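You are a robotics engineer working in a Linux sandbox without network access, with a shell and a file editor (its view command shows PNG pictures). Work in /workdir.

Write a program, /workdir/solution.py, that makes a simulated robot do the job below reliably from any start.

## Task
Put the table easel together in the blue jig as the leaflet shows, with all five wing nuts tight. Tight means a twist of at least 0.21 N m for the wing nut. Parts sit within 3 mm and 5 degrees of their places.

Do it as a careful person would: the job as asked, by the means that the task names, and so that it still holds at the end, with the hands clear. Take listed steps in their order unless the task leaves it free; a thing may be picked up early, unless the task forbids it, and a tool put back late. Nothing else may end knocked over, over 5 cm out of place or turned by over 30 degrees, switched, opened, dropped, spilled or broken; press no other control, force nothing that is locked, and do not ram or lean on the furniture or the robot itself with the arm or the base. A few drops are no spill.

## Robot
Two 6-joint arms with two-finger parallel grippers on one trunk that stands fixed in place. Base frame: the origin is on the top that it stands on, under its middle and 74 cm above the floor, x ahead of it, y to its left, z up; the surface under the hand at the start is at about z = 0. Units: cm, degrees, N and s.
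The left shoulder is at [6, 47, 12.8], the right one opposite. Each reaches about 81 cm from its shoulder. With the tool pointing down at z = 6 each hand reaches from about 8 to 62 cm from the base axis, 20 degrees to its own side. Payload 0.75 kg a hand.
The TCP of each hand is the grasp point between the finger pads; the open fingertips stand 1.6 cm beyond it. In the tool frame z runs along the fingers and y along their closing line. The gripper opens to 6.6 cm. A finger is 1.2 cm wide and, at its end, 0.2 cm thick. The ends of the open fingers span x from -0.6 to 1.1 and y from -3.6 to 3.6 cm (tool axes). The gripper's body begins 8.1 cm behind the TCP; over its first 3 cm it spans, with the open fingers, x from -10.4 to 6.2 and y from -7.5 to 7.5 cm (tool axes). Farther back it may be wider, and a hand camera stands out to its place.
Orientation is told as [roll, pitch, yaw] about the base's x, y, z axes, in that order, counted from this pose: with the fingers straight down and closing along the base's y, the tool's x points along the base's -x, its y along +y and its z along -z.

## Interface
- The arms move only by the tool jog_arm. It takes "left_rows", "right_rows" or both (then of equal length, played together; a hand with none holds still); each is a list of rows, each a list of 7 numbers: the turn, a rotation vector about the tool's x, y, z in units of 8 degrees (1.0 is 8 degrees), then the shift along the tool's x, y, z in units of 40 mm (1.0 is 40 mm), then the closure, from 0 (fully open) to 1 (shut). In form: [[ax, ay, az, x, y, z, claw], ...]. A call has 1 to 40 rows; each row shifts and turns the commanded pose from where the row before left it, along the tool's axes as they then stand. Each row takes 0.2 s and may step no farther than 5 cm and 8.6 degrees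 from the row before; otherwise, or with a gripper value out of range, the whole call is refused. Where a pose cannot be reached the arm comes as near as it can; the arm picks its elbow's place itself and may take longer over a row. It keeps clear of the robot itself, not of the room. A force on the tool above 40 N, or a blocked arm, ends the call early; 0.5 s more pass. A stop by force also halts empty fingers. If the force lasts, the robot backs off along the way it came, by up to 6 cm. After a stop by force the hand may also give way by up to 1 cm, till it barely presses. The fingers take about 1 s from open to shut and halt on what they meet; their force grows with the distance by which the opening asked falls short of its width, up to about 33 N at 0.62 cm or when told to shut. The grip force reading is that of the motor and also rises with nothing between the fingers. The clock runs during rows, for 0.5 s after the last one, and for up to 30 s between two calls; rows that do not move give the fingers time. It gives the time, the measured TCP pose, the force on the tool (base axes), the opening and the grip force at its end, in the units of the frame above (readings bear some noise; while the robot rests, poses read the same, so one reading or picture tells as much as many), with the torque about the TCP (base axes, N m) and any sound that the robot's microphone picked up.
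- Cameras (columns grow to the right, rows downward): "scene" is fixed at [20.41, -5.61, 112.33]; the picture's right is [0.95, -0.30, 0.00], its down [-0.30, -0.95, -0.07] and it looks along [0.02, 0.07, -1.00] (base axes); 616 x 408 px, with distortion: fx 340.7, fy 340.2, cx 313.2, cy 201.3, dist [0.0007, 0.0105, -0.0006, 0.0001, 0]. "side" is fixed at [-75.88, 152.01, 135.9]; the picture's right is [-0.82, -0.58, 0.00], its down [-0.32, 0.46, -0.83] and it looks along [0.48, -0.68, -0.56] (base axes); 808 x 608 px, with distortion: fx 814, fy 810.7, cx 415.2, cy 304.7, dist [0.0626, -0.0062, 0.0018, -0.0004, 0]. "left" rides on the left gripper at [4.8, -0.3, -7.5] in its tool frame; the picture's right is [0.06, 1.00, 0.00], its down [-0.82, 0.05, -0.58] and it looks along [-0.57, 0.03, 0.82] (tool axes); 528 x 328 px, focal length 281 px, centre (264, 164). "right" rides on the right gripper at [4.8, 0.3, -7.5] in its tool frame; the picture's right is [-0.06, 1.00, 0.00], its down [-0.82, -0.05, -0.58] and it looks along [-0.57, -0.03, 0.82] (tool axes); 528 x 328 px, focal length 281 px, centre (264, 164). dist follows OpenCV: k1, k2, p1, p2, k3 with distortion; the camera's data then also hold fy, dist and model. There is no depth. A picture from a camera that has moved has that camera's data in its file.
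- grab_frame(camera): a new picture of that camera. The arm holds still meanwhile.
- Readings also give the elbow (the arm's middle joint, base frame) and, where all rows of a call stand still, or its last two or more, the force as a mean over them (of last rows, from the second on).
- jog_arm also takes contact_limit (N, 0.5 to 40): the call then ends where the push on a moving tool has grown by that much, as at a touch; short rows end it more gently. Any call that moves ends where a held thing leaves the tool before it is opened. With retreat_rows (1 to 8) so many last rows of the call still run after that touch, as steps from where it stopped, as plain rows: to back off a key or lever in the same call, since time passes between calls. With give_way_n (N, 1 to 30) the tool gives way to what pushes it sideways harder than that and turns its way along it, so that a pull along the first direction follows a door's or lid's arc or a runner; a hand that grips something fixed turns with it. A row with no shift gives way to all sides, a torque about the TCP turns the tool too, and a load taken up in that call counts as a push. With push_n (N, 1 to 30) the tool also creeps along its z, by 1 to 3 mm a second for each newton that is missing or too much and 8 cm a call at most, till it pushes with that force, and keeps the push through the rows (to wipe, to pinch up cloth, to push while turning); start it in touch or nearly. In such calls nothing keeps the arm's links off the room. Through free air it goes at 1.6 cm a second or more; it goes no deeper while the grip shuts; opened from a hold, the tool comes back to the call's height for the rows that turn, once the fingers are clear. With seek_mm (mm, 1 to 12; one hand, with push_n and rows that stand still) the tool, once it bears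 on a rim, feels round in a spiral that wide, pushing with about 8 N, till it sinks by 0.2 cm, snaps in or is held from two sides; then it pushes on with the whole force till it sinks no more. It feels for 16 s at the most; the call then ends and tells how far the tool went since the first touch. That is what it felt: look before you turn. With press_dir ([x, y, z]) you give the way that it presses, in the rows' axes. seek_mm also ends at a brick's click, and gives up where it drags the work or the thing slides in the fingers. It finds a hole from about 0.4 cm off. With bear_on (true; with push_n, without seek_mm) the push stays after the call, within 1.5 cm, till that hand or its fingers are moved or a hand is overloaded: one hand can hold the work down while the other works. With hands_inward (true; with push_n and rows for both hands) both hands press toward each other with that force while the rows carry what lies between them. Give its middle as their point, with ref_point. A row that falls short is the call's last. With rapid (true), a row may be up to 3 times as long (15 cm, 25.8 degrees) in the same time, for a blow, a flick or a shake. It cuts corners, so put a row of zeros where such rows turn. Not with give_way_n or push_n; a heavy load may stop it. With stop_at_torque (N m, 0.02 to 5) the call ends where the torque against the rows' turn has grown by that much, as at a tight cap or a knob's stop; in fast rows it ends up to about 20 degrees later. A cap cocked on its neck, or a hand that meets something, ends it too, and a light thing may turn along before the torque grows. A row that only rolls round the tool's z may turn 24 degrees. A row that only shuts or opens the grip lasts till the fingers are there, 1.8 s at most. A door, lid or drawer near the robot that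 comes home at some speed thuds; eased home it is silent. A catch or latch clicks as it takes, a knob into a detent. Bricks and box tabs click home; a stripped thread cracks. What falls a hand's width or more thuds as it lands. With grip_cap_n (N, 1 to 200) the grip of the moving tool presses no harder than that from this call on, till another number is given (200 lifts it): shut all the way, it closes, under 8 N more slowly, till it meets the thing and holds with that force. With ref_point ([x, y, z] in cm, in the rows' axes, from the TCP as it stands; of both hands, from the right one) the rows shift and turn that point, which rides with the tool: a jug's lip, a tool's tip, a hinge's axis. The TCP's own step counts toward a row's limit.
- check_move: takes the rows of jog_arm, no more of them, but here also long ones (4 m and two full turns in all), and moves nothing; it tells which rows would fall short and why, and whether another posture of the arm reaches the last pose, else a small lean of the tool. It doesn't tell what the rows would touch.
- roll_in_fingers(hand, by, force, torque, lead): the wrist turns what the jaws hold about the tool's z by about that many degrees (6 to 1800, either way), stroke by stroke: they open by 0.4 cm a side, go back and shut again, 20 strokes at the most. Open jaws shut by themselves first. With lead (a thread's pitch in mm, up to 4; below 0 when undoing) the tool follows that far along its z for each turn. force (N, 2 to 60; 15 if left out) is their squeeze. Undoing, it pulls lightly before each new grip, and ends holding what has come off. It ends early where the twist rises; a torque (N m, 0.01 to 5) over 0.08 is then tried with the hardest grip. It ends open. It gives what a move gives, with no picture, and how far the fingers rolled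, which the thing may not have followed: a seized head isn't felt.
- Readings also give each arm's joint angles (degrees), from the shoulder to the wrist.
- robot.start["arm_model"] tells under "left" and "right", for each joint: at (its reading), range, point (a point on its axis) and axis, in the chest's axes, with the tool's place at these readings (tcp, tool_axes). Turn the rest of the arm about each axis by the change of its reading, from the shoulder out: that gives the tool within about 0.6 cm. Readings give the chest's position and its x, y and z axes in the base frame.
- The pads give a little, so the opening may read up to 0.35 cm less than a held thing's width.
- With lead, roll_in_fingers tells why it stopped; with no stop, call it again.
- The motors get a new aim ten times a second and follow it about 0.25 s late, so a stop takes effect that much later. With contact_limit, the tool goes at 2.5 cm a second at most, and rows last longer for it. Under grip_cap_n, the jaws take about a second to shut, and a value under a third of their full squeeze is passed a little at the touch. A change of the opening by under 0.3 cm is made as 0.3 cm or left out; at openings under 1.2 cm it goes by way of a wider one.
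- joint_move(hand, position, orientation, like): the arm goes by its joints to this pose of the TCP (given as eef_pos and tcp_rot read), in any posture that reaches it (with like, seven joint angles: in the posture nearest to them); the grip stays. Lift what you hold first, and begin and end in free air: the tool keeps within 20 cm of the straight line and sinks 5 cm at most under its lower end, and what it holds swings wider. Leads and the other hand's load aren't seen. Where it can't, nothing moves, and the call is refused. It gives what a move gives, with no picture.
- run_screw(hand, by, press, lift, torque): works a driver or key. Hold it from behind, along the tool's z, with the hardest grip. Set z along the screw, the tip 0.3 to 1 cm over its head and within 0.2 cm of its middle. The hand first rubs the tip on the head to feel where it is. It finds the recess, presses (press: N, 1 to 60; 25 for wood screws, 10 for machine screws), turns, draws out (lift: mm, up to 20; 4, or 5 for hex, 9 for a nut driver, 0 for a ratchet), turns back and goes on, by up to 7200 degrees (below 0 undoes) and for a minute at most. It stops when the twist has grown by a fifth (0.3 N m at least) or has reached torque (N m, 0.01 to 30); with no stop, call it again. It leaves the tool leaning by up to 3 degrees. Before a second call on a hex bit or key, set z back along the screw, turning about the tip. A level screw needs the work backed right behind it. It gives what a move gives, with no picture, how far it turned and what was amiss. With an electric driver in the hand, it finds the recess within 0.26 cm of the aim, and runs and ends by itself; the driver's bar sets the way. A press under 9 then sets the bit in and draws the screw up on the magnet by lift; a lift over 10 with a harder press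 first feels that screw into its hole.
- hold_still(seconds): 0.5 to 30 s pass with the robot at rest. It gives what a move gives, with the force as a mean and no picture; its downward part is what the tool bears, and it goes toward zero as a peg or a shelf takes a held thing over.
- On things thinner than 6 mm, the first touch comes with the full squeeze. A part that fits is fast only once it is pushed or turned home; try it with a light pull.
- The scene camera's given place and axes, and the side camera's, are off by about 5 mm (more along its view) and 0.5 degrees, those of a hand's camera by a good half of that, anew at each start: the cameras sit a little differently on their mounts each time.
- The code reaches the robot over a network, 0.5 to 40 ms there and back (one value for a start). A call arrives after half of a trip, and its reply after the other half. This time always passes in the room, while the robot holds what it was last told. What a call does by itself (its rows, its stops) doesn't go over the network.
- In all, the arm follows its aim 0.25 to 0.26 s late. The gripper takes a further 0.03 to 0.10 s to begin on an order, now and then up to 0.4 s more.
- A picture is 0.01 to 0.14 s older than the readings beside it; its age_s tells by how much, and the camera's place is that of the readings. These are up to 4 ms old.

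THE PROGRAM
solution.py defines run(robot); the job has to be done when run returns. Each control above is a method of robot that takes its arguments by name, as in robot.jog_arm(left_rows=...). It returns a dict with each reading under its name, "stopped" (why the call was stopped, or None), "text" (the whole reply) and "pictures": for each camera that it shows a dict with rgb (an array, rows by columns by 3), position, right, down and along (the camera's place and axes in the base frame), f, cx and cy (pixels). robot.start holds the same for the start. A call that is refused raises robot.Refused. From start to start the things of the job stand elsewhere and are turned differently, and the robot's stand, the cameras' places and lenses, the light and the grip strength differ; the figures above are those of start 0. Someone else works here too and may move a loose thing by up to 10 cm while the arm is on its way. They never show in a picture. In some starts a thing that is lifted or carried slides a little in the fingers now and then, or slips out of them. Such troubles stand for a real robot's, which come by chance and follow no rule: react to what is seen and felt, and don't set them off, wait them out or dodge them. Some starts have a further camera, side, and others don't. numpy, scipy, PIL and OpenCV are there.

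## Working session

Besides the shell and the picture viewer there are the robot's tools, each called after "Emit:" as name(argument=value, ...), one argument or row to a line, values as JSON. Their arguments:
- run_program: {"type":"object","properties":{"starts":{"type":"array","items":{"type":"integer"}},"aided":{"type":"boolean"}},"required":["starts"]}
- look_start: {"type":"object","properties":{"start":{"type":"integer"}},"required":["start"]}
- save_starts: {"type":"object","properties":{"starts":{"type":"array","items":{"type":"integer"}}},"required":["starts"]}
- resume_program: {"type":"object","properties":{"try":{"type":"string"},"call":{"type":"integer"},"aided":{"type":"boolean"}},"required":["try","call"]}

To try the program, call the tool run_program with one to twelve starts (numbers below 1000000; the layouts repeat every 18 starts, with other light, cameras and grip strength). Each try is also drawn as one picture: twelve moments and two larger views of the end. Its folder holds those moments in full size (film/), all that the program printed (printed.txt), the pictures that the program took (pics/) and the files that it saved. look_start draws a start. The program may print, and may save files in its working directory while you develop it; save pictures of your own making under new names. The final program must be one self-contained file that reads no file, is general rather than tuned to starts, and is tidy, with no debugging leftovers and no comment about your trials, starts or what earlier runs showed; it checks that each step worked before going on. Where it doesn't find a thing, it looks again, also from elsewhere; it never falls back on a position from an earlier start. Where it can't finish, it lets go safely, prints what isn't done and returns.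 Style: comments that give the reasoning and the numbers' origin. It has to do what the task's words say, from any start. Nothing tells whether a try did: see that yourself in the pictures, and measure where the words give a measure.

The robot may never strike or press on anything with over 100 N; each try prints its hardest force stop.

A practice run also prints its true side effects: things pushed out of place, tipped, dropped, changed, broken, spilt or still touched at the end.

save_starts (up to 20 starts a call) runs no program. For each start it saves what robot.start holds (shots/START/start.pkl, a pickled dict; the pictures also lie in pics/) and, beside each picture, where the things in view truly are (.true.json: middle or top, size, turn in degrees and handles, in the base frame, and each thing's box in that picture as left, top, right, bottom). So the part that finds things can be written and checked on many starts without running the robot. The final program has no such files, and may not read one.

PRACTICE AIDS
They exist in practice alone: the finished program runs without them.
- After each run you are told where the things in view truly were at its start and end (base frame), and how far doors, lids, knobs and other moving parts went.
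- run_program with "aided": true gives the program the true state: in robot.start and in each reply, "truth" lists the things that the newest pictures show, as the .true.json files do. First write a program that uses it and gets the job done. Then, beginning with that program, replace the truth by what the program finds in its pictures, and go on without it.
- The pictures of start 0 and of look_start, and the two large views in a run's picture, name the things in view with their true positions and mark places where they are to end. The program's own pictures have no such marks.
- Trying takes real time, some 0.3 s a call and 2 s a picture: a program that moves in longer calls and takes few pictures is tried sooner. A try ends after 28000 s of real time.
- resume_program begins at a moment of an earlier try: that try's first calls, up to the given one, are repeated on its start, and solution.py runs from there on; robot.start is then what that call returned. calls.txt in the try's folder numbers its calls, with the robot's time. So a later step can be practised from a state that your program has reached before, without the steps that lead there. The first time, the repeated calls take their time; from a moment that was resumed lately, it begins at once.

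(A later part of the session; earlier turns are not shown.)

```bash
cd /workdir; sed -n 1,330p src/60_handle.py
```

```text
# ------------------------------------------------------------------ ways to hold things

WIDTH = {"ledge": 2.0, "head rail": 2.2, "leg": 2.0, "mast": 2.2, "prop": 1.8, "washer": 2 * WASHER_RADIUS, "nut": 2 * NUT_BODY}
CARRY = 8.8      # a carried part's underside stays this high: above the tallest stud with its nut
AROUND = np.arange(12) * 30 * DEG

# Pairs of points between which a small part can be pinched, with their costs. A nut goes best by its body or its wing
# tips, else by one wing, or from a wing's top to the body's foot; a finger between both wings would get wedged there.
NUT_PINCHES = [(0, (0, -NUT_BODY, 0.4), (0, NUT_BODY, 0.4)), (0, (-WING_TIP[0], 0, WING_TIP[1]), (WING_TIP[0], 0, WING_TIP[1]))]
NUT_PINCHES += [(cost, np.multiply(a, (s, 1, 1)), np.multiply(b, (s, 1, 1))) for s in (1, -1) for cost, a, b in (
    (2, (1.15, -0.12, 1.3), (1.15, 0.12, 1.3)), (2, (1.48, 0, 1.75), (-NUT_BODY, 0, 0)), (4, (1.2, 0, 1.75), (0.3, 0, 0)))]
WASHER_PINCHES = [(0, point, point * (-1, -1, 1)) for point in np.array(disc(0, 0.1, WASHER_RADIUS, 8)[:4])]


@dataclass(eq=False)
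class Hold:
    """One way to hold a part. G is the tool's pose in the part's frame; the lower the cost, the safer the hold."""
    G: np.ndarray
    width: float
    cost: float
    firm: bool = True            # whether the pads square the part up, so that its pose in the hand is known
    arm: Arm = None
    opening: float = OPEN        # of the fingers on their way down
    goal: np.ndarray = None      # the part's pose at the end of the move
    measured: bool = False       # whether a picture has shown the part in the fingers

    def plus(self, cost, **changes):
        return replace(self, cost=self.cost + cost, **changes)


def cheapest(holds):
    return min(holds, key=lambda hold: hold.cost, default=None)


def pinch(point, yaw, lean):
    """The tool pose with the pads over a point and their lowest corners at its height, the camera looking toward yaw.

    A negative lean (degrees, about the closing line) lowers the camera's side of the hand."""
    R = hanging(yaw) @ turn(Y * lean * DEG)
    T = pose(point - R @ (TIP_X - 0.48 * np.clip(lean / 40, -1, 1), 0, TIP), R)
    return raised(T, point[2] - app(T, FINGERTIP)[:, 2].min())


def holds_across(kind, places, yaws, leans):
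    """Holds across a rail or slat; the first place and an upright hand are best."""
    height = 1.9 if kind == "ledge" else 0.25      # clear of the jig's guides, or of what a slat lies on
    return [Hold(pinch(np.array([x, 0, height]), yaw, lean), WIDTH[kind], 0.1 * abs(x - places[0]) + (lean / 40) ** 2)
            for x in places for yaw in yaws for lean in leans]


def holds_by_peg(part, leans, cost=0):
    """Holds of a rail by its middle peg, with the fingers closing along the rail and 2 mm clear of its wood."""
    foot = Z * (part.shape.solids[0].corners[:, 2].max() + 0.22)
    return [Hold(pinch(foot, yaw, lean), 0.5, cost + (lean / 60) ** 2, False) for yaw in (np.pi / 2, -np.pi / 2) for lean in leans]


def seating_holds(kind):
    """The holds in which a part can be put into its seat while the camera sees both."""
    if kind in RAILS:
        # The first place puts a peg almost under the camera, where it shows the rail's place lengthwise best.
        places = np.array([1.5, 0, -1.5] if kind == "ledge" else [-2.5, -1, 1])
        leans = 0, -10, 10, -20, 20, -30
        return holds_across(kind, places, (0,), leans) + holds_across(kind, -places, (np.pi,), leans)
    if kind in LONG_PARTS:
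        places = (-10, -12, -8, -14) if kind == "prop" else (LEG_HOLE if kind == "leg" else MAST_HOLE) + np.array([2.5, 1.5, 4])
        return holds_across(kind, places, (0,), (0, -10, 10, -20))
    if kind == "washer":
        # On its stand the fingers can go down past it on both sides; elsewhere they go down to the ground.
        return [Hold(pinch(Z * height, yaw, lean), WIDTH[kind], cost + (lean / 20) ** 2) for lean in (0, -8, 8, -15, 15)
                for height, yaws, cost in ((-0.3, (0, np.pi), 0), (0.08, AROUND, 1.5)) for yaw in yaws]
    # A nut is held by its body, with the wrist's axis through its wings, so that rolling the wrist turns it.
    holds = []
    for yaw in (0, np.pi):
        for lean in (0, -4, 4, -7, 7, -10, 10, -13, 13):
            T = pinch(np.zeros(3), yaw, lean)
            T = moved(T, -app(T, (0.1, 0, TIP - 1)) * (1, 1, 0))
            holds.append(Hold(T, WIDTH[kind], (lean / 8) ** 2 + 3 * (abs(lean) > 10)))
    return holds


def shifting_holds(part, ground):
    """Any holds that will do for laying a part somewhere else as it is."""
    if part.kind in LONG_PARTS and tilt(part.T) < 45:
        wood, places = part.shape.solids[0].corners[:, 0], part.shape.middle[0] + np.array([0, -3, 3, -6, 6, -9, 9, -11, 11])
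        holds = holds_across(part.kind, places[(wood.min() < places) & (places < wood.max())], (0, np.pi), (0, -15, 15, -30))
        # A rail with no room for a finger on one side can still be taken by its peg.
        return holds + (holds_by_peg(part, (0, -15, 15, -30, 30), 6) if part.kind in RAILS else [])
    if part.kind in LONG_PARTS:
        # A rail on its side is taken by its top and bottom faces, beside its middle peg.
        body = part.shape.solids[0]
        flat = pose(body.middle, turn(X * -90 * DEG * np.sign(part.T[2, 1])))
        return [Hold(flat @ pinch(np.array([x, 0, z]), yaw, lean), 2 * body.middle[2], 0.1 * abs(x) + z + 1 + (lean / 40) ** 2)
                for x in (-2.2, 2.2, -4, 4) for z in (-0.7, -0.3, 0.1, 0.4) for yaw in (0, np.pi) for lean in (0, -15, 15)]
    holds, rises = [], (0, 0.3, 0.6, BOARD)      # beside a board, one finger may have to stay above it
    for cost, *ends in NUT_PINCHES if part.kind == "nut" else WASHER_PINCHES:
        a, b = app(part.T, ends)
        width = norm((b - a)[:2])
        # The pads are 1 cm wide, so they may be turned or shifted until each end lies 0.3 cm off their middle.
        liberties = (0, 0), (-1, 0), (1, 0), (0, -1), (0, 1)
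        for half, (skew, off), rise, lean in product((-1, 1), liberties, rises, (0, -15, 15, 22, -30, 30)):
            if abs(b[2] - a[2]) < 0.45 * width and (rise == 0 or ground + rise < min(a[2], b[2]) + 0.1):
                yaw = heading(b - a) + half * np.pi / 2 + skew * min(0.6 / width, 25 * DEG)
                T = pinch(np.r_[(a + b)[:2] / 2, ground + rise] + turn(Z * yaw) @ X * 0.3 * off, yaw, lean)
                holds.append(Hold(inv(part.T) @ T, width, cost + abs(skew) + 1.5 * abs(off) + 2 * rise + (lean / 30) ** 2, False))
    # The last resort, close to an arm's foot or a wall, is to catch any end of it; that at least turns it.
    for yaw, off in product(np.arange(36) * 10 * DEG, np.arange(-3, 4) * 0.4):
        along, line = turn(Z * yaw)[:, :2].T
        spread = (part.corners - part.middle) @ line
        point = part.middle + line * (spread.max() + spread.min()) / 2 + along * off
        wedged = abs(line @ part.T[:3, 2]) > 0.8 and abs((point - part.middle) @ part.T[:3, 0]) < 0.7
        for rise, lean in product(rises[::3], (0, 12, 22, 32, -20, -40)):
            if not wedged and ground + rise < part.middle[2] + 0.3:
                T = pinch(np.r_[point[:2], ground + rise], yaw, lean)
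                holds.append(Hold(inv(part.T) @ T, np.ptp(spread), 7 + 3 * abs(off) + 2 * rise, False))
    return holds


def righting_holds(part, ground, leans=(0, 15, 25, 30, 35, -15, -30, -40, -46, -52)):
    """Holds along the x axis of a part that lies on its side, about which the hand can then swing it upright.

    The gripper's body lets the hand lean by 35 degrees to one side and by 55 to the other."""
    if part.kind != "nut":
        return holds_by_peg(part, (30, 40, 45, -40, -48, -55))
    point, yaw = np.r_[app(part.T, Z * WING_TIP[1])[:2], ground], heading(np.cross(part.T[:3, 0], Z))
    return [Hold(inv(part.T) @ pinch(point, yaw + swing, lean), 2 * WING_TIP[0], (lean / 40) ** 2, False)
            for swing in (0, np.pi) for lean in leans]


# ------------------------------------------------------------------ moving things

class Hands(Bench):
    def __init__(self, robot):
        super().__init__(robot)
        self.part = self.hold = None      # what is being worked on, and how it is held
        self.taken_at = None              # the tool's pose when it last closed on a part
        self.mishaps = []                 # such poses that did not work out
        self.wanted = None                # the kind of part whose turn it is

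    # -------------------------------------------------------------- planning

    def with_arms(self, holds):
        return [replace(hold, arm=arm) for hold in holds for arm in self.arms]

    def strain(self, hold, places, lift=3):
        """How awkward the hold is with the part at each of a stack of places, and up to lift above them."""
        poses = places @ hold.G
        strain = hold.arm.strain(poses, hold.width + 1.2)
        k = np.flatnonzero(strain < np.inf)
        strain[k[hold.arm.strain(raised(poses[k], lift), hold.width + 1.2, 2) == np.inf]] = np.inf
        return strain

    def takes(self, part, holds):
        """The best of the holds for taking the part where it lies, each with an opening that its neighbours allow."""
        found, relief = [], Relief(self.world(part))
        for hold in sorted(holds, key=lambda hold: hold.cost):
            T = part.T @ hold.G
            if found and hold.cost > found[0].cost + 3:
                break
            too_far = norm(T[:2, 3] - SHOULDER[hold.arm.side][:2]) > 75
            if too_far or relief.headroom(app(T, both_fingers(LOWER_BLADE, hold.width))) < -0.12:
                continue
            for play, margin, cost in ((1.8, 0.4, 0), (1.2, 0.4, 0.3), (1.2, 0.2, 0.8), (0.8, 0.2, 1.3), (0.8, 0, 2.5)):
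                if relief.headroom(app(T, both_fingers(LOWER_BLADE, hold.width + play)), margin) > -0.12:
                    cost += self.strain(hold, part.T[None])[0]
                    cost += sum(norm(gap(T, other) * (1, 1, 1, 8, 8, 8)) < 1.5 for other in self.mishaps)
                    found += [hold.plus(cost, opening=hold.width + play)] * int(cost < np.inf)
                    break
        return sorted(found, key=lambda hold: hold.cost)[:12]

    def delivers(self, holds, goals, costs, lift=3):
        """Those of the holds that can bring the part to one of the goals, each with its best goal."""
        totals = [costs + self.strain(hold, goals, lift) for hold in holds]
        return [hold.plus(total.min(), goal=goals[total.argmin()]) for hold, total in zip(holds, totals) if total.min() < np.inf]

    def berths(self, part, relief):
        """Level poses (cost, pose) of a long part's middle where it is borne on both sides and has nothing in its way."""
        low, high = part.shape.corners.min(0) - part.shape.middle, part.shape.corners.max(0) - part.shape.middle
        own = np.array(box(np.arange(low[0] - 1.5, high[0] + 1.5, 0.4), np.linspace(low[1] - 1.5, high[1] + 1.5, 9), (0,)))
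        spread = np.minimum(0.25 * (high - low), 3)[:2]
        places = [(-19, 0), (-21, 0)] + [(x, s * y) for x in (0, 6, -6) for y in (25, 30, 35, 40) for s in (1, -1)]
        # On the jig itself any part but the next would be built over.
        for x, y in [(0, 0)] * (part.kind == self.wanted) + places:
            for yaw in (90, -90) if y == 0 else (0, 90, 180, -90):
                T = self.jig.T @ level(x, y, 0, yaw * DEG)
                heights = relief.under(app(T, own))
                bearing = own[heights > heights.max() - 0.15, :2]
                if (bearing.min(0) < -spread).all() and (bearing.max(0) > spread).all() and self.room.on_table(app(T, own)).all():
                    yield norm(T[:3, 3] - part.middle) / 40, raised(T, heights.max())

    def clearings(self, part, relief, arms):
        """Level poses (cost, pose) for a small part on flat ground in reach of all the arms.

        The best have room for it to tumble and for a leaning hand, and lie at an easy reach."""
        points = Plan((8, -50), (55, 50), 2).at(0).reshape(-1, 3)
        points[:, 2] = relief.under(points)
        reach = np.max([norm(points[:, :2] - SHOULDER[arm.side][:2]) for arm in arms], 0)
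        drops, bumps = ([abs(relief.under(points, s * r) - points[:, 2]) > 0.1 for r in radii]
                        for s, radii in ((-1, (1.8, 3)), (1, (2.4, 4, 6))))
        walled = 1 - self.room.open_at(points[:, None] + np.array(disc(0, 6, 13))).mean(1)
        way = norm(points - part.middle)
        cost = drops[1] + 1.0 * bumps[1] + 0.5 * bumps[2] + 4 * walled + ((reach - 34) / 20) ** 2 + way / 40
        overshadowed = relief.under(points, 4) > points[:, 2] + 2.6
        cost[drops[0] | bumps[0] | overshadowed | ~self.room.on_table(points + 3 * X) | (way < 3)] = np.inf
        return [(cost[k], level(*points[k], yaw)) for k in np.argsort(cost)[:50] for yaw in AROUND if cost[k] < np.inf]

    def best_shift(self, part, holds, stances, onward=()):
        """The cheapest hold, with its goal, for laying a part down elsewhere in one of the stances (cost, turn).

        If there are onward holds, the part must then lie so that one of those can take it."""
        relief, found = Relief(self.world(part)), []
        stances = [(cost, pose(-R @ part.shape.middle * (1, 1, 0) - Z * (part.shape.corners @ R.T)[:, 2].min(), R))
                   for cost, R in stances]
        for arm in self.arms:
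            own = self.takes(part, [replace(hold, arm=arm) for hold in holds])
            if not own:
                continue
            heir = min(onward, key=lambda hold: (hold.cost, hold.arm is not arm)).arm if onward else arm
            spots = list(self.berths(part, relief) if part.kind in LONG_PARTS else self.clearings(part, relief, [arm, heir]))
            if spots:
                costs, goals = map(np.array, zip(*((a + b, spot @ stance) for a, spot in spots for b, stance in stances)))
                if onward:
                    costs += np.min([hold.cost + self.strain(hold, goals) for hold in onward], 0)
                found += self.delivers(own, goals, costs)
        return cheapest(found)

    def plan_shift(self, part, onward, enough):
        """How to bring a part nearer to being taken to its seat: stand it up, hand it over or lay it in the open.

        It is stood up at once if that costs less than enough."""
        ground = min(part.corners[:, 2].min(), Relief(self.world(part)).under(part.middle, 0.4))
        if tilt(part.T) < 25:
            holds = shifting_holds(part, ground) + (seating_holds(part.kind) if part.kind == "nut" else [])
            return self.best_shift(part, holds, [(0, np.eye(3))], onward) or self.best_shift(part, holds, [(0, np.eye(3))])
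        # Let go at up to 50 degrees, a nut rights itself; the ledge at up to 28.
        rests = (0, 15, 25, 32, 39) if part.kind == "nut" else (0, 10, 18)
        stances = [((rest / 25) ** 2, turn(X * rest * DEG * np.sign(part.T[2, 1]))) for rest in rests]
        hold = self.best_shift(part, righting_holds(part, ground), stances) if abs(part.T[2, 0]) < 0.25 else None
        if hold and hold.cost < enough:
            return hold
        # Laid in the open first, it is easier to stand up.
        holds = shifting_holds(part, ground)
        if tilt(part.T) > 160:      # a nut that stands on its wings is let go aslant, so that it topples
            return self.best_shift(part, holds, [(0, turn(X * s * 155 * DEG)) for s in (1, -1)])
        as_it_is = [(0, turn(Z * -heading(part.T[:3, 0])) @ part.T[:3, :3] if part.kind == "nut" else
                     turn(X * 90 * DEG * np.sign(part.T[2, 1])))]
        easy = self.with_arms([replace(hold, cost=0) for hold in righting_holds(part, ground, (30, -46))])
        rough = self.best_shift(part, holds, as_it_is, easy) or self.best_shift(part, holds, as_it_is)
        return hold if hold and not (rough and rough.cost + 3 < hold.cost) else rough

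    def best_push(self, thing, strokes):
        """How shut fingers best make one of the strokes (cost, start, way) at a thing: the arguments for push(), or None."""
        relief, best = Relief(self.world(thing)), (np.inf, None)
        leans = [(0, Z * 0)] + [(lean / 30, turn(Z * yaw) @ X * lean * DEG) for lean in (14, 28) for yaw in AROUND]
        costs, axes = map(np.array, zip(*((cost, hanging(yaw, lean)) for cost, lean in leans for yaw in AROUND)))
        tips = app(pose(np.zeros((len(axes), 3)), axes), both_fingers(FINGERTIP, 0))
        for cost, start, way in strokes:
            poses = pose(start - np.c_[tips.mean(1)[:, :2], tips[..., 2].min(1)], axes)
            blades = app(poses, both_fingers(LOWER_BLADE, 0))
            free = (self.room.relief.headroom(blades, 0.2) > 0) & (relief.headroom(blades + way, 0.2) > 0)
            for arm in self.arms if free.any() else ():
                total = cost + costs[free] + sum(arm.strain(pose(shift) @ poses[free], 0) for shift in (Z * 0, Z * 3, way))
                if total.min() < best[0]:
                    best = total.min(), (thing, arm, poses[free][total.argmin()], way)
        return best[1]

    def plan_room(self, part):
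        """How to push a board back by 1.6 cm from a small part that lies at its edge; near the edge's middle, lest it turn."""
        for board in self.boards:
            own, half = app(inv(board.T), part.middle), board.shape.corners.max(0)
            axis = np.argmax((abs(own) - half)[:2])
            out = np.eye(3)[axis] * np.sign(own[axis])
            if 0 < abs(own[axis]) - half[axis] < 2.2:
                start, way = out * (half[axis] + 1.4) + 0.3 * Z, board.T[:3, :3] @ out * -2.3
                return self.best_push(board, [(abs(aside) / 2, app(board.T, start + np.cross(Z, out) * aside), way)
                                              for aside in range(-5, 6)])
        return None

    def plan_push(self, part):
        """How to push a small part toward open ground."""
        relief, strokes = Relief(self.world(part)), []
        ground = min(part.corners[:, 2].min(), relief.under(part.middle, 0.4))
        for way in np.array(disc(0, 0, 5, 24)):
            track = part.middle + np.outer(np.linspace(0.3, 1, 6), way)
            if (relief.under(track, 0.6) < part.middle[2]).all() and self.room.on_table(track).all():
                crowded = ((relief.under(track[-1] + disc(0, 0, 3)) > ground + 0.3).mean()
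                           + 3 * (~self.room.open_at(track[-1] + disc(0, 0, 10))).mean())
                strokes += [(10 * crowded + back + 2 * (rise + abs(aside)),
                             np.r_[(part.middle - unit(way) * back + np.cross(Z, unit(way)) * aside)[:2], ground + rise], way)
                            for back, aside, rise in product((1.3, 1.8, 2.3), (0, -0.5, 0.5), (0.1, 0.5))]
        return self.best_push(part, strokes)

    def plan_slide(self, part):
        """How to push a long part lengthwise out of a gap that leaves no room for a finger beside it."""
        # A lump at its end is more often a glint than a nut, and a nut would only be pushed along.
        self.loose = [thing for thing in self.loose if thing.kind != "lump" or norm(thing.middle - part.corners).min() > 4]
        relief, strokes = Relief(self.world(part)), []
        ground, half = part.corners[:, 2].min(), np.ptp(part.shape.corners[:, 0]) / 2
        for ahead in np.outer((1, -1), unit(part.T[:3, 0] * (1, 1, 0))):
            track = part.middle + np.outer(np.linspace(half, half + 5, 11), ahead)
            if (relief.under(track, 0.6) < ground + 0.2).all() and self.room.on_table(track).all():
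                # There is more room toward the robot than toward the leaflet.
                cost = 10 * (relief.under(track[6] + disc(0, 0, 2.5)) > ground + 0.3).mean() + 5 * ahead[0]
                start = np.r_[(part.middle - ahead * (half + 2))[:2], ground + 0.2]
                strokes += [(cost + 2 * abs(aside), start + np.cross(Z, ahead) * aside, 6 * ahead) for aside in (0, -0.5, 0.5)]
        return self.best_push(part, strokes)

    # -------------------------------------------------------------- doing

    def push(self, thing, arm, T, way):
        self.use(arm).gape = 0
        arm.travel(raised(T, 4), CARRY + 3)
        short = arm.sink(T, 0.5, 0.12)
        note("pushing", thing, short=short, way=way, lean=180 - tilt(T), miss=arm.miss(T))
        if short > 0.55:
            raise Trouble(f"the fingers do not get down behind the {thing.kind}")
        arm.follow([arm.nudged(way * share + Z * arm.pressed) for share in np.linspace(0.1, 1, 10)])
        arm.withdraw(3)
        thing.T = moved(thing.T, way * 0.7)      # the first part of the way is through the air

    def pick(self, part, hold):
        arm, small = self.use(hold.arm), part.kind not in LONG_PARTS
        self.taken_at = part.T @ hold.G
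        arm.gape = hold.opening
        arm.travel(raised(self.taken_at, 4.5), CARRY + 3)
        if not self.refit(arm.see(), part):
            self.forget(part)
            raise Trouble(f"the {part.kind} is no longer where it was")
        T = part.T @ hold.G
        # Small parts lie so low that the fingers go down until they touch the ground.
```

```bash
cd /workdir; sed -n 330,478p src/60_handle.py; cat /tmp/ed1.py; grep -n "feel_hold\|aimed\|is_home" dev/fake.py dev/dry.py src/*
```

```text
        # Small parts lie so low that the fingers go down until they touch the ground.
        grounded = small and Relief(self.world(part)).headroom(app(T, both_fingers(FINGERTIP, hold.opening))) < 0.15
        short = arm.sink(raised(T, -0.35 * grounded), 0.5 + 0.2 * grounded, 0.12 if small else 0.2) - 0.35 * grounded
        if short > 0.55:
            raise Trouble(f"the fingers met something {short:.1f} cm too high beside the {part.kind}")
        arm.grip(0, arm.pressed)
        note("gripped", part, short=short, opening=arm.opening, miss=arm.miss(T), pressed=arm.pressed, F=arm.force[2])
        # The pads give by up to 0.35 cm.
        if not (hold.width - 0.45 < arm.opening < hold.width + 0.2 if hold.firm else arm.opening > 0.06):
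            raise Trouble(f"the fingers did not close on the {part.kind}")
        # The pads turn the part square to themselves and take it to the middle; the rest stays as it was.
        slip = gap(inv(T) @ raised(arm.T, -short * grounded), np.eye(4))
        hold.G = hold.G @ moved(np.eye(4), slip * (1, 0, 1, 0, 1, 0))
        self.forget(part)
        self.hold, self.taken_at = hold, arm.T
        arm.withdraw(3)

    def carry(self, goal):
        """Bring the held part to goal, low over everything else."""
        arm, there = self.hold.arm, goal @ self.hold.G
        load = app(inv(self.hold.G), self.part.shape.corners)
        height = CARRY + max(T[2, 3] - app(T, load)[:, 2].min() for T in (arm.T, there))
        arm.travel(there, height, load, 2.5)

    def let_go(self, lift=3):
        hold, self.hold = self.hold, None
        self.part.T = hold.arm.T @ inv(hold.G)
        hold.arm.grip(max(hold.arm.opening + 1.3, hold.opening * (not hold.firm)))
        hold.arm.withdraw(lift)

    def lay(self, goal):
        """Put the held part down at goal. One that is to right itself is let go just short of the ground."""
        arm, part = self.hold.arm, self.part
        self.carry(raised(goal, 2))
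        beyond = 0.2 if self.hold.firm else -0.05
        short = arm.sink(raised(goal, -beyond) @ self.hold.G, 0.2, 0.3)
        note("laid", part, short=short - beyond, pressed=arm.pressed, opening=arm.opening, F=arm.force[2])
        self.let_go()
        part.T = raised(part.T, beyond - short)
        if tilt(goal) < 45 and abs(goal[2, 0]) < 0.01:
            part.T = level(*part.T[:2, 3], part.corners[:, 2].min(), heading(part.T[:3, 0]))
        self.loose.append(part)

    def clear(self, seated):
        """Lay aside the parts of other kinds that lie over a part's seat, the uppermost first."""
        for part in sorted(self.loose, key=lambda thing: -thing.middle[2]):
            if part.kind not in (seated.kind, "nut", "lump") and part.overlaps(seated):
                self.part, hold = part, self.plan_shift(part, (), np.inf)
                if not hold:
                    raise Trouble(f"no hand can take the {part.kind} out of the way")
                note("clear", part, arm=hold.arm.side, cost=hold.cost, at=hold.G[:3, 3], to=app(hold.goal, part.shape.middle))
                self.pick(part, hold)
                self.lay(hold.goal)
                self.last_seen[part.kind] = part.T[:3, 3]

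    def fetch(self, kind, goals):
        """Take a part of this kind in a hold that can bring it to one of the goals, after shifting it if need be."""
        self.wanted = kind
        self.clear(Thing(kind, goals[0]))
        onward = self.delivers(self.with_arms(seating_holds(kind)), np.array(goals), 0, 2.5 if kind == "nut" else 4)
        if not onward:
            raise Trouble(f"no hand reaches the {kind}'s seat")
        self.part = self.locate(kind, [T[:3, 3] for T in self.mishaps])
        # After each shift the planning is content with less, or it might shift the part to and fro for ever.
        for enough in np.arange(4, 14, 1.5):
            part = self.part
            direct = cheapest(self.takes(part, onward)) if tilt(part.T) < 25 else None
            will_do = direct and direct.cost < enough + max(0, cheapest(onward).cost - 1.5)
            shift = None if will_do else self.plan_shift(part, onward, enough)
            hold = direct if direct and not (shift and shift.cost < direct.cost) else shift
            failures = sum(norm(T[:2, 3] - part.middle[:2]) < 2.5 for T in self.mishaps)
            risk = hold.cost + 3 * failures if hold else np.inf      # from 7 on, a hold is of the last resort
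            push = (not hold and self.plan_slide(part) if kind in LONG_PARTS else
                    (risk > 7 and self.plan_room(part)) or (risk > 9.5 and self.plan_push(part)))
            self.taken_at = part.T
            if push:
                self.push(*push)
            elif hold:
                note("plan" if hold is direct else "shift", part, arm=hold.arm.side, cost=hold.cost, at=hold.G[:3, 3], lean=180 - tilt(part.T @ hold.G), then=180 - tilt(hold.goal @ hold.G), rest=tilt(hold.goal), to=app(hold.goal, part.shape.middle), w=hold.width, open=hold.opening)
                self.pick(part, hold)
                if hold is direct:
                    return
                self.lay(hold.goal)
            else:
                raise Trouble(f"no hand can take the {kind} as it lies")
            self.last_seen[kind] = part.T[:3, 3]
            self.part = self.examine(part) if kind == "nut" else self.locate_washer() if kind == "washer" else part
            if not self.part:
                raise Trouble("the nut has rolled away")
        raise Trouble(f"the {kind} does not come to lie as it should")

    def feel_hold(self, view):
        """Measure how the part sits between the fingers. The pads fix it across; it may have slid or tipped along them."""
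        hold, part = self.hold, self.part
        spin = 5 if part.kind == "nut" else 0.7
        tips = 2 if part.kind in LONG_PARTS else 4
        rated = []
        for wide in (1, 3):
            part.T = view.tool @ inv(hold.G)
            radii = (12, 8, 6, 4, 3, 2) if part.kind in LONG_PARTS else (8, 6, 4, 3, 2, 2)
            fit = Fit([(view, part)], self.world(), (0.3 * wide, 0.05, 0.15 * wide, 0.7, tips * wide, spin),
                      (24, 18) * (wide > 1) + radii, view.tool[:3, :3])
            note("held", part, view, fit, marks=fit.marks, G=gap(inv(view.tool) @ part.T, inv(hold.G)))
            rated.append((fit.score - 0.025 * wide, part.T))
            if fit.score > (0.7 if part.kind in LONG_PARTS else 0.43):
                break
        rating, part.T = max(rated, key=lambda entry: entry[0])
        # Over a ground of its own colour a part shows too few edges to be measured; the last measure then stands.
        if rating > 0.4:
            shift = find_hole(view, part) if part.kind in ("leg", "mast") else 0
            if part.kind == "prop":
                # Its far end is seen so flat that it seems to have slid by up to 5 mm; only more than that is believed.
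                slid = app(inv(part.T) @ view.tool - hold.G, FINGERTIP).mean(0)[0]
                shift = slid * (abs(slid) < 0.6)
            hold.G, hold.measured = pose(-X * shift) @ inv(part.T) @ view.tool, True
        part.T = view.tool @ inv(hold.G)
        if rating < 0.25 and not hold.measured:
            raise Trouble(f"the {part.kind} does not sit in the fingers as it should")

    def sighted(self, T, view):
        """Where a view shows a pose T that is given in the jig's frame."""
        step = self.sight_jig(view, [self.part])
        if step is None:
            raise Trouble("the jig is no longer where it was")
        return step @ self.jig.T @ T

    def aimed(self, seat):
        """The tool pose that puts the held part in its seat (a pose in the jig's frame), by a new picture of both."""
        arm, view = self.hold.arm, self.hold.arm.see()
        self.feel_hold(view)
        goal = self.sighted(seat, view)
        # At the end of the arm's reach a small part may as well go on a few degrees askew.
        out, beyond = arm.overreach(arm.as_read(goal @ self.hold.G))
        askew = np.clip((beyond + 0.7) / HAND, 0, 4 * DEG) * (self.part.kind not in LONG_PARTS)
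        return moved(goal, np.r_[0, 0, 0, np.cross(out, Z) * askew]) @ self.hold.G

    def is_home(self, seat, tries):
        """Check by a picture what the hand's height cannot tell: a nut may be beside its stud, a slat's end on top of one."""
        if self.part.kind in (*RAILS, "washer"):
            return True
        off = (self.aimed(seat) @ inv(self.hold.G) - self.part.T)[:3, 3]
        note("home?", self.part, off=off, tr=tr(self.part.kind, self.part.middle))
        if self.part.kind != "nut":
            return norm(off) < 0.45 + 0.1 * tries
        # The tall ledge rocks in its guides, so a nut on one of its studs may be 0.2 cm off; one on a stud's rim is also too high.
        return norm(off[:2]) < 0.17 + 0.03 * tries and norm(off) < 0.3 + 0.01 * tries

    def set_down(self, seat, depth):
        """Lower the held part into its seat; depth is how far it sinks once it meets its studs or guides."""
import re
def sub(f,a,b,n=1):
    p='/workdir/src/'+f; s=open(p).read()
    assert s.count(a)>=1,(f,a[:60]); assert n==0 or s.count(a)==n,(f,a[:60],s.count(a))
    open(p,'w').write(s.replace(a,b))
def between(f,a,b,new):
    p='/workdir/src/'+f; s=open(p).read(); i=s.index(a); j=s.index(b,i) if b else len(s)
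    open(p,'w').write(s[:i]+new+s[j:])
dev/fake.py:27:    b.refit=lambda v,p:True; b.feel_hold=lambda v:setattr(b.part,'T',b.hold.arm.T@inv(b.hold.G)); b.sight_jig=lambda *a,**k:np.eye(4); b.review=lambda *a:None; b.round_view=lambda p:()
src/00_head.py:4:play. So each arm first calibrates itself on the jig, and every part is aimed
src/40_arm.py:95:        """The angle at which the last joint is aimed."""
src/60_handle.py:421:    def feel_hold(self, view):
src/60_handle.py:456:    def aimed(self, seat):
src/60_handle.py:459:        self.feel_hold(view)
src/60_handle.py:466:    def is_home(self, seat, tries):
src/60_handle.py:470:        off = (self.aimed(seat) @ inv(self.hold.G) - self.part.T)[:3, 3]
src/60_handle.py:484:            arm.sink(raised(self.aimed(seat), depth + 1), 0, 0.3)
src/60_handle.py:485:            T = self.aimed(seat)
src/60_handle.py:492:            if short < (0.22 + 0.03 * k if rail else 0.5) and self.is_home(seat, k):
src/70_job.py:178:            # Where friction holds the hand up, the fork would ride above the body; so it is aimed lower by nearly as much.
```

```bash
cd /workdir; cat src/70_job.py
```

```text
# ------------------------------------------------------------------ the job

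# With the fingers as a fork round its wings, a nut trails the wrist by LAG. Each stroke ends near the wrist's limit.
LAG, STROKE_END = 30 * DEG, 165 * DEG
FORK, PAST_WINGS = 1.5, 4.4      # openings: just wider than a nut's body, and clear of its wing tips
TIGHT = 0.4                      # N m as read: the 0.21 asked, plus the wrist's friction and as much again as margin
ENTERS, TRAVEL = 0.2, 0.6        # a nut sinks this far over its stud before the thread takes, and then has this far to go
ADVANCE = 0.05                   # a stroke makes half a turn, and the pitch is 1 mm
TRIES, MISHAPS = 7, 18           # how often one step is tried, and how many mishaps the whole job may have


class Job(Hands):
    def __init__(self, robot):
        super().__init__(robot)
        self.done = {}           # the steps that are done, each with the part that it has laid in
        self.begun = set()       # the studs on which a nut has been let go
        self.views = []          # the last pictures of a seat

    def stud(self, kind, side):
        """The foot of a rail's peg: side is 1 for the left one, 0 for the middle one and -1 for the right one."""
        rail = next(thing for thing in self.built if thing.kind == kind)
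        spacing, height = (LEDGE_STUD, LEDGE_HEIGHT) if kind == "ledge" else (HEAD_STUD, RAIL_HEIGHT)
        return app(rail.T, (side * spacing * np.sign(rail.T[:3, 0] @ self.jig.T[:3, 1]), 0, height))

    # -------------------------------------------------------------- checking

    def behold(self, arm, kind, seat):
        """Pictures of a part's seat (a pose in the jig's frame) from two sides, their poses corrected by the jig."""
        part, long, views = Thing(kind, self.jig.T @ seat), kind in LONG_PARTS, []
        self.use(arm).gape, whim = OPEN, self.whim(arm)
        self.loose.append(part)
        try:
            for s in (-1, 1):
                point = app(part.T, part.shape.middle + X * s * 0.6 * part.shape.radius * long)
                views.append(arm.glance(point, 20, arm.bearing(point) + s * 35 * DEG + whim, 10, row=80) if long else
                             arm.glance(point, 16, arm.bearing(point) + s * 45 * DEG + whim, -12, row=130, floor=12))
        finally:
            self.forget(part)
        self.align(views, [part])
        return views

    def measure(self, arm, kind, seat, mapped=None):
        """The part at or near a seat, measured against the jig; or None."""
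        self.views = views = self.behold(arm, kind, seat)
        long = kind in LONG_PARTS
        # A nut may stand at any turn and anywhere up its stud, and the prop may have swung about its own.
        starts = ([level(0, 0, z, yaw) for z in (0, TRAVEL / 2, TRAVEL) for yaw in AROUND / 2] if kind == "nut" else
                  [level(0, 0, 0, yaw * DEG) for yaw in (range(-30, 31, 3) if kind == "prop" else (0,))])
        doubt = (0.2, 0.2, 0.3, 1, 2, 1) if long else (0.06, 0.06, 0.2, 2, 2, 10 if kind == "nut" else 0.1)
        parts = [Thing(kind, self.jig.T @ seat @ start) for start in starts]
        radii = (10,) * long + (6, 4, 3, 2, 2)
        scores = [Fit([(view, part) for view in views], self.world(mapped), doubt, radii).score for part in parts]
        part = parts[np.argmax(scores)]
        note("measured", part, views[0], score=max(scores), gap=gap(part.T, self.jig.T @ seat), second=dump(views[1]), tr=tr(part.kind, part.middle))
        return part if max(scores) > (0.5 if kind == "nut" else 0.4) else None

    def inspect(self, arm, kind, seat):
        """Count the part just let go as built if it is in its seat: the 3 mm allowed, and 1 mm for the measuring.

        Heights are measured less surely, but a long part that has missed its seat lies 7 mm too high at one end."""
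        part = self.measure(arm, kind, seat)
        T, length = self.jig.T @ seat, SHAPES[kind].corners[:, 0]
        ends = np.outer([length.min(), length.max()], X) * (kind in LONG_PARTS)
        allowed = (0.4, 0.4, 0.55) if kind in LONG_PARTS else 0.33
        if not part or norm((app(part.T, ends) - app(T, ends)) / allowed).max() > 1:
            self.loose += [part] if part and kind in LONG_PARTS else []
            raise Trouble(f"the {kind} is not in its seat")
        self.loose = [thing for thing in self.loose if norm(thing.middle - part.middle) > 2]
        self.built.append(part if kind == "nut" else Thing(kind, T))
        self.part = self.taken_at = None

    def misses(self, part, views):
        """Whether the views should show a built part and do not. Guides and neighbours mimic up to half of its outline."""
        seen = Thing(part.kind, part.T)
        fit = Fit([(view, seen) for view in views if view.aligned], self.world(part), (0.1, 0.1, 0.1, 0.5, 0.5, 0.5))
        if fit.count > 20 and fit.score < 0.6: note("missed?", seen, views[0], fit, marks=fit.marks)
        return fit.count > 20 and fit.score < 0.55 and fit.marks < 0.45

    def audit(self):
        """Until a nut holds them, built parts may still be knocked or taken from their seats.

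        If the last pictures and a closer look both miss one, it is to be laid in anew, and so is what lies over its seat."""
        views, self.views = self.views, []
        for k, part in enumerate([] if self.begun else self.built):
            if part.kind in LONG_PARTS and self.misses(part, views) and self.misses(
                    part, self.behold(self.onlooker(part.middle), part.kind, inv(self.jig.T) @ part.T)):
                above = [other for other in self.built[k + 1:] if other.overlaps(part)]
                self.loose += above
                self.built = [other for other in self.built if other not in above + [part]]
                self.done = {name: other for name, other in self.done.items() if other not in above + [part]}
                self.part = part
                raise Trouble(f"the {part.kind} has left its seat")

    # -------------------------------------------------------------- laying in

    def build(self, kind, goals, depth):
        self.fetch(kind, goals)
        arm, seat = self.hold.arm, inv(self.jig.T) @ self.hold.goal
        # The fingers may reach below a washer; it then drops the rest of the way down its stud.
        drop = max(0, 0.1 - app(self.hold.G, FINGERTIP)[:, 2].min()) if kind == "washer" else 0
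        self.set_down(raised(seat, drop), depth - drop)
        self.let_go(4)
        self.inspect(arm, kind, seat)
        return self.built[-1]

    def rail(self, kind):
        x, z = (LEDGE_X, PLATE) if kind == "ledge" else (HEAD_X, RISER)
        return self.build(kind, [self.jig.T @ level(x, 0, z, s * 90 * DEG) for s in (1, -1)], 0.9)

    def slat_seat(self, kind, side):
        head, foot = self.stud("head rail", side), self.stud("ledge", side)
        return raised(level(*head, heading(head - foot)), SLAT * (kind == "prop"))

    def slat(self, kind, side):
        return self.build(kind, [self.slat_seat(kind, side)], (STUD if side else LONG_STUD) - SLAT * (kind == "prop"))

    def washer(self):
        point = self.stud("head rail", 0) + Z * (SLAT + LEAF)
        return self.build("washer", [level(*point, yaw) for yaw in np.arange(24) * 15 * DEG], LONG_STUD - SLAT - LEAF)

    # -------------------------------------------------------------- screwing

    def twist(self, arm):
        """The torque with which the tool's turning is resisted."""
        return -arm.torque @ arm.T[:3, 2]

    def stroke(self, arm, T):
        """Turn the nut on with the fork kept at T. Gives whether it got tight."""
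        for _ in range(4):
            stopped = arm.play(arm.aiming(T) + arm.rolling(STROKE_END), stop_at_torque=0.15)
            # A fork that has pinched the wings for a moment ends the call as if it had lost them.
            if (stopped and "left the tool" not in stopped) or self.twist(arm) > 0.15:
                for _ in range(6):
                    if self.twist(arm) < TIGHT and arm.wrist + 6 * DEG < HIGHEST[5] - 2 * DEG:
                        arm.play(arm.aiming(T) + arm.rolling(arm.wrist + 6 * DEG, 3.1 * DEG) + arm.gripping(arm.gape))
            if self.twist(arm) > TIGHT or arm.wrist > STROKE_END - 10 * DEG:
                break
        return self.twist(arm) > TIGHT

    def swing_back(self, arm, T, angle, lead):
        """Open the fingers, roll back to this angle and get them centred over T. Gives the aim's sideways lead, improved.

        Rolling shakes the joints loose, so that here the arm rests within a few millimetres of its aim,
        though at a long reach up to 0.9 cm below it. The open fingertips of a leaning hand sweep lower still."""
        axis = T[:3, 2]
        above = moved(T, -axis * (0.7 + 0.04 * (180 - tilt(T))))
        for k in range(5):
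            shake = arm.rolling if k else lambda _: []
            arm.play(arm.gripping(PAST_WINGS) + arm.aiming(moved(above, lead)) + shake(angle + 45 * DEG) + arm.rolling(angle))
            off = np.cross(np.cross(axis, (T - arm.T)[:3, 3]), axis)
            lead = np.clip(lead + 0.4 * off, -0.7, 0.7)
            if k: note("settle", k=k, off=off, lead=lead)
            # The pads reach only 0.35 cm past the wrist's axis on their short side.
            if norm(off) < 0.22 + 0.04 * k:
                return lead
        raise Trouble("the hand does not stay over the nut")

    def screw(self, arm, seat, undo):
        """Run the nut that stands between the fingers on its stud tight, half a turn at a time; or undo it by one stroke."""
        lean, lead = 180 - tilt(arm.T), np.zeros(3)
        wings = arm.wrist + heading(self.part.T[:3, 0] @ arm.as_true(arm.aim)[:3, :3])
        to_go = np.clip(self.part.T[2, 3] - seat[2, 3], 0, TRAVEL)
        # With the fingertips on the seat's level, the wrist's axis is to meet the stud's 0.6 cm above them.
        R = self.jig.T[:3, :3].T @ arm.T[:3, :3]
        work = pose(seat[:3, 3] + 0.6 * Z - (TIP - 0.6) * R[:, 2], R)
        for k in range(round(to_go / ADVANCE) + 8):
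            # The jig creeps a little with each stroke, and may jump when the nut bites.
            if k < 2 or k % 3 == 0 or k * ADVANCE > to_go:
                seen = self.sighted(work, arm.see())
            # The fingertips keep beside the nut's body, which centres the fork, and well above what it clamps.
            T = raised(seen, 0.35 + max(0, to_go - k * ADVANCE) / 2 + 0.012 * lean)
            earliest = (-15 if undo else -100) * DEG
            start = (wings - earliest) % np.pi + earliest
            lead = self.swing_back(arm, T, start, lead)
            note("stroke", k=k, off=(T - arm.T)[:3, 3], lead=lead, seen=seen[:3, 3], start=start / DEG, tr=tr("wing nut", T[:3, 3]))
            arm.play(arm.aiming(moved(T, lead)) + arm.gripping(FORK))
            # Where friction holds the hand up, the fork would ride above the body; so it is aimed lower by nearly as much.
            aim = moved(T, lead - Z * np.clip(0.8 * (arm.T - T)[2, 3], 0, 0.6))
            if arm.opening > FORK + 0.4:
                wings += np.pi / 2       # the pads have met the wings' tips
            elif undo:
                arm.play(arm.aiming(aim) + arm.rolling(start - 140 * DEG))
                return
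            elif self.stroke(arm, aim):
                note("tight", k=k, M=self.twist(arm), off=(T - arm.T)[:3, 3], op=arm.opening, lean=lean)
                return
            elif norm((T - arm.T)[:2, 3]) > 0.8:
                raise Trouble("the fork has slipped off the nut")
            else:
                wings = max(start, arm.wrist - LAG)
        raise Trouble("the nut does not get tight")

    def set_on(self, goals):
        """Fetch a nut, set it on its stud and start its thread. Gives the arm."""
        self.fetch("nut", goals)
        arm, G = self.hold.arm, self.hold.G
        self.set_down(inv(self.jig.T) @ self.hold.goal, ENTERS)
        # The thread takes within 10 degrees. Turned much farther in a firm grip, the nut would drag the jig about.
        arm.play(arm.rolling(min(arm.wrist + 40 * DEG, STROKE_END + 5 * DEG), 10 * DEG), stop_at_torque=0.15)
        self.part.T, self.hold = arm.T @ inv(G), None
        # With the press taken off first, the hand does not drop as the fingers open.
        arm.play(arm.aiming(arm.T) + arm.gripping(FORK))
        return arm

    def straddle(self, holds, goals, opening, meet):
        """Bring open fingers down round something that is built in, in the best of the holds. Gives the arm."""
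        hold = cheapest(self.delivers(self.with_arms(holds), np.array(goals), 0, 2.5))
        if not hold:
            raise Trouble("no hand reaches that far")
        arm, T = self.use(hold.arm), inv(self.jig.T) @ hold.goal @ hold.G
        arm.gape = opening
        arm.travel(raised(self.jig.T @ T, 3.5), CARRY + 3)
        if arm.sink(self.sighted(T, arm.see()), meet) > 0.4:
            raise Trouble(f"the fingers do not get down beside the {self.part.kind}")
        return arm

    def nut(self, rail, side, undo=False):
        stack = SLAT if side else SLAT + LEAF + WASHER
        point = self.stud(rail, side) + Z * stack
        seat = inv(self.jig.T) @ level(*point)
        self.built = [thing for thing in self.built if thing.kind != "nut" or norm(thing.middle - point) > 3]
        self.part = self.measure(self.onlooker(point), "nut", seat) if (rail, side) in self.begun else None
        goals = [self.jig.T @ seat @ level(0, 0, TRAVEL, yaw) for yaw in np.arange(24) * 15 * DEG]
        arm = self.straddle(seating_holds("nut"), goals, PAST_WINGS, 1.7) if self.part else self.set_on(goals)
        self.begun.add((rail, side))
        self.taken_at = None
        self.screw(arm, seat, undo)
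        # A wrist that is still wound up as the fingers open loses that part of its command, and every later row its aim.
        arm.play(arm.rolling(joints_of(arm.side, arm.read)[5] - LAG / 3))
        arm.grip(PAST_WINGS)
        arm.withdraw(4)
        self.inspect(arm, "nut", seat)

    def astray(self, prop):
        """Measure by what angles the prop's leg stands up from the mast and lies off its line."""
        seat = inv(self.jig.T) @ self.slat_seat("prop", 0)
        seen = self.measure(self.onlooker(prop.middle), "prop", seat, prop)
        if not seen:
            raise Trouble("the prop is not to be seen on its stud")
        self.part, prop.T = prop, seen.T
        return -seen.T[2, 0], abs(gap(prop.T, self.jig.T @ seat)[5])

    def straighten(self, prop, swing):
        """Close the fingers over the prop's place, which swings it back. Open, they leave it 2.4 cm to either side."""
        holds = holds_across("prop", (-np.clip(1.8 / np.tan(swing), 4.5, 12),), (0, np.pi), (0, -10, 10, -20))
        arm = self.straddle(holds, [self.slat_seat("prop", 0)], OPEN, 0.8)
        arm.grip(WIDTH["prop"])
        note("squeezed", op=arm.opening, F=arm.force, tr=tr("prop", prop.middle, 30), jig=tr("jig", prop.middle, 30))
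        arm.grip(OPEN)
        arm.withdraw(4)
        prop.T = self.slat_seat("prop", 0)

    def fold(self, prop):
        """Press the prop's leg down on the mast with shut fingers, for its stiff hinge stays where it was pushed."""
        holds = holds_across("prop", (-13,), (0, np.pi), (0, -10, 10, -20))
        prop.T = self.slat_seat("prop", 0)
        # A hold has the fingertips 0.65 cm below the leg's top.
        self.straddle(holds, [raised(prop.T, 0.6)], 0, 1.5).withdraw(4)
        note("folded", tr=tr("prop leg", prop.middle, 30))

    def middle_nut(self):
        """The prop hangs on this stud alone. A finger may swing it aside, and the tight nut would lock it so."""
        prop = next(thing for thing in self.built if thing.kind == "prop")
        for _ in range(3):
            self.nut("head rail", 0)
            rise, swing = self.astray(prop)
            note("astray", rise=rise / DEG, swing=swing / DEG, tr=tr("prop leg", prop.middle, 30))
            if rise > 0.7 * DEG:
                self.fold(prop)
            if swing < 3 * DEG:
                return
            self.nut("head rail", 0, undo=True)
            self.part = prop
            self.straighten(prop, swing)
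        raise Trouble("the prop does not come straight")

    # -------------------------------------------------------------- all in all

    def steps(self):
        """Getting to know the bench, then the leaflet's steps in their order."""
        return [("calibrating the right arm", self.calibrate, self.right),
                ("looking over the right side", self.survey, self.right, "rail board", RAILS),
                ("calibrating the left arm", self.calibrate, self.left),
                ("looking over the left side", self.survey, self.left, "leg board", ("leg", "mast", "prop")),
                ("the ledge", self.rail, "ledge"), ("the head rail", self.rail, "head rail"),
                ("the right leg", self.slat, "leg", -1), ("the left leg", self.slat, "leg", 1),
                ("the mast", self.slat, "mast", 0), ("the prop", self.slat, "prop", 0), ("the washer", self.washer),
                ("the ledge's right nut", self.nut, "ledge", -1), ("the head rail's right nut", self.nut, "head rail", -1),
                ("the middle nut", self.middle_nut), ("the ledge's left nut", self.nut, "ledge", 1),
                ("the head rail's left nut", self.nut, "head rail", 1)]

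    def pending(self):
        return [step for step in self.steps() if step[0] not in self.done]

    def work(self):
        """Do the steps in their order. After a mishap, look again and go on with the first one that is not done."""
        mishap = False
        while self.pending():
            name, step, *arguments = self.pending()[0]
            try:
                if mishap and step not in (self.calibrate, self.survey):
                    self.recover()
                self.audit()
                self.done[name], mishap = step(*arguments), False
                note("DONE", step=name)
            except Exception as trouble:      # a picture that defeats the sums is a mishap like any other
                note("TROUBLE", step=name, why=str(trouble)[:110] if isinstance(trouble, Trouble) else traceback.format_exc(limit=-3))
                print(f"Trouble with {name}: {trouble}.")
                mishap = True
                self.troubles.append(name)
                if self.troubles.count(name) == TRIES or len(self.troubles) > MISHAPS:
                    return

    def stand_clear(self):
        """Put down what is held, and take both hands away from the work."""
        for action in (self.put_back, self.free_hands, lambda: self.use(None)):
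            try:
                action()
            except Trouble as trouble:
                print(f"Trouble while standing clear: {trouble}.")


def run(robot):
    job = Job(robot)
    job.work()
    job.stand_clear()
    left = [step[0] for step in job.pending()]
    print("Not done: " + ", ".join(left) + "." if left else "The easel is together, with all five nuts tight.")
```

```bash
cd /workdir; grep -n "NUT_BODY" src/20_shapes.py src/30_sight.py src/35_find.py src/50_look.py; grep -n "def disc" -A6 src/*; grep -n "def look_up" -B2 -A8 src/30_sight.py; grep -n "smooth" src/*; ls -t /tmp/*.py dev/*.py | head -8
```

```text
src/20_shapes.py:114:NUT_BODY, WING_TIP = 0.68, (1.6, 1.22)      # the body's height and radius; a wing's outermost point
src/20_shapes.py:120:    solids = [Solid(disc(0, 0, NUT_BODY, 20) + disc(0, NUT_BODY, NUT_BODY, 20), BRASS, 0.2)]
src/20_shapes.py:122:    return Shape(solids, through(0, NUT_BODY, 0.23))
src/20_shapes.py:66:def disc(x, z, r, n=16):
src/20_shapes.py-67-    return [(x + r * np.cos(a), r * np.sin(a), z) for a in np.arange(n) * 2 * np.pi / n]
src/20_shapes.py-68-
src/20_shapes.py-69-
src/20_shapes.py-70-def peg(x, foot, length, r, material=STEEL):
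src/20_shapes.py-71-    top = foot + length
src/20_shapes.py-72-    return Solid(disc(x, foot, r) + disc(x, top - 0.1, r) + disc(x, top, r - 0.1), material)
61-        return mask
62-
63:    def look_up(self, layer, pixels):
64-        pixels = pixels.astype(np.float32)
65-        return cv2.remap(layer, pixels[..., 0], pixels[..., 1], cv2.INTER_LINEAR, borderMode=cv2.BORDER_REPLICATE)
66-
67-
68-class Outline:
69-    """The edge points of a thing that a view should show, and the step of tone expected across each."""
70-
71-    def __init__(self, view, thing, world):
src/30_sight.py:24:        self.smooth = cv2.GaussianBlur(self.rgb.astype(np.float32), (0, 0), 0.7)
src/30_sight.py:25:        self.tones = tones(self.smooth)
src/30_sight.py:120:        profile = sum(view.look_up(view.smooth, line + k * across[:, None, ::-1] * (1, -1)) for k in (-1, 0, 1)) / 3
src/35_find.py:149:    smooth = cv2.GaussianBlur(np.nan_to_num(evidence).astype(np.float32), (0, 0), 0.7 / plan.cell)
src/35_find.py:150:    surround = cv2.GaussianBlur(smooth, (0, 0), 2 / plan.cell)
src/35_find.py:152:    peak = np.where(surround < 0.27, smooth - surround, 0)
/tmp/bore2.py
/tmp/bore.py
/tmp/homes.py
/tmp/z.py
dev/core.py
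dev/e9.py
/tmp/ed9.py
/tmp/chk3.py
```

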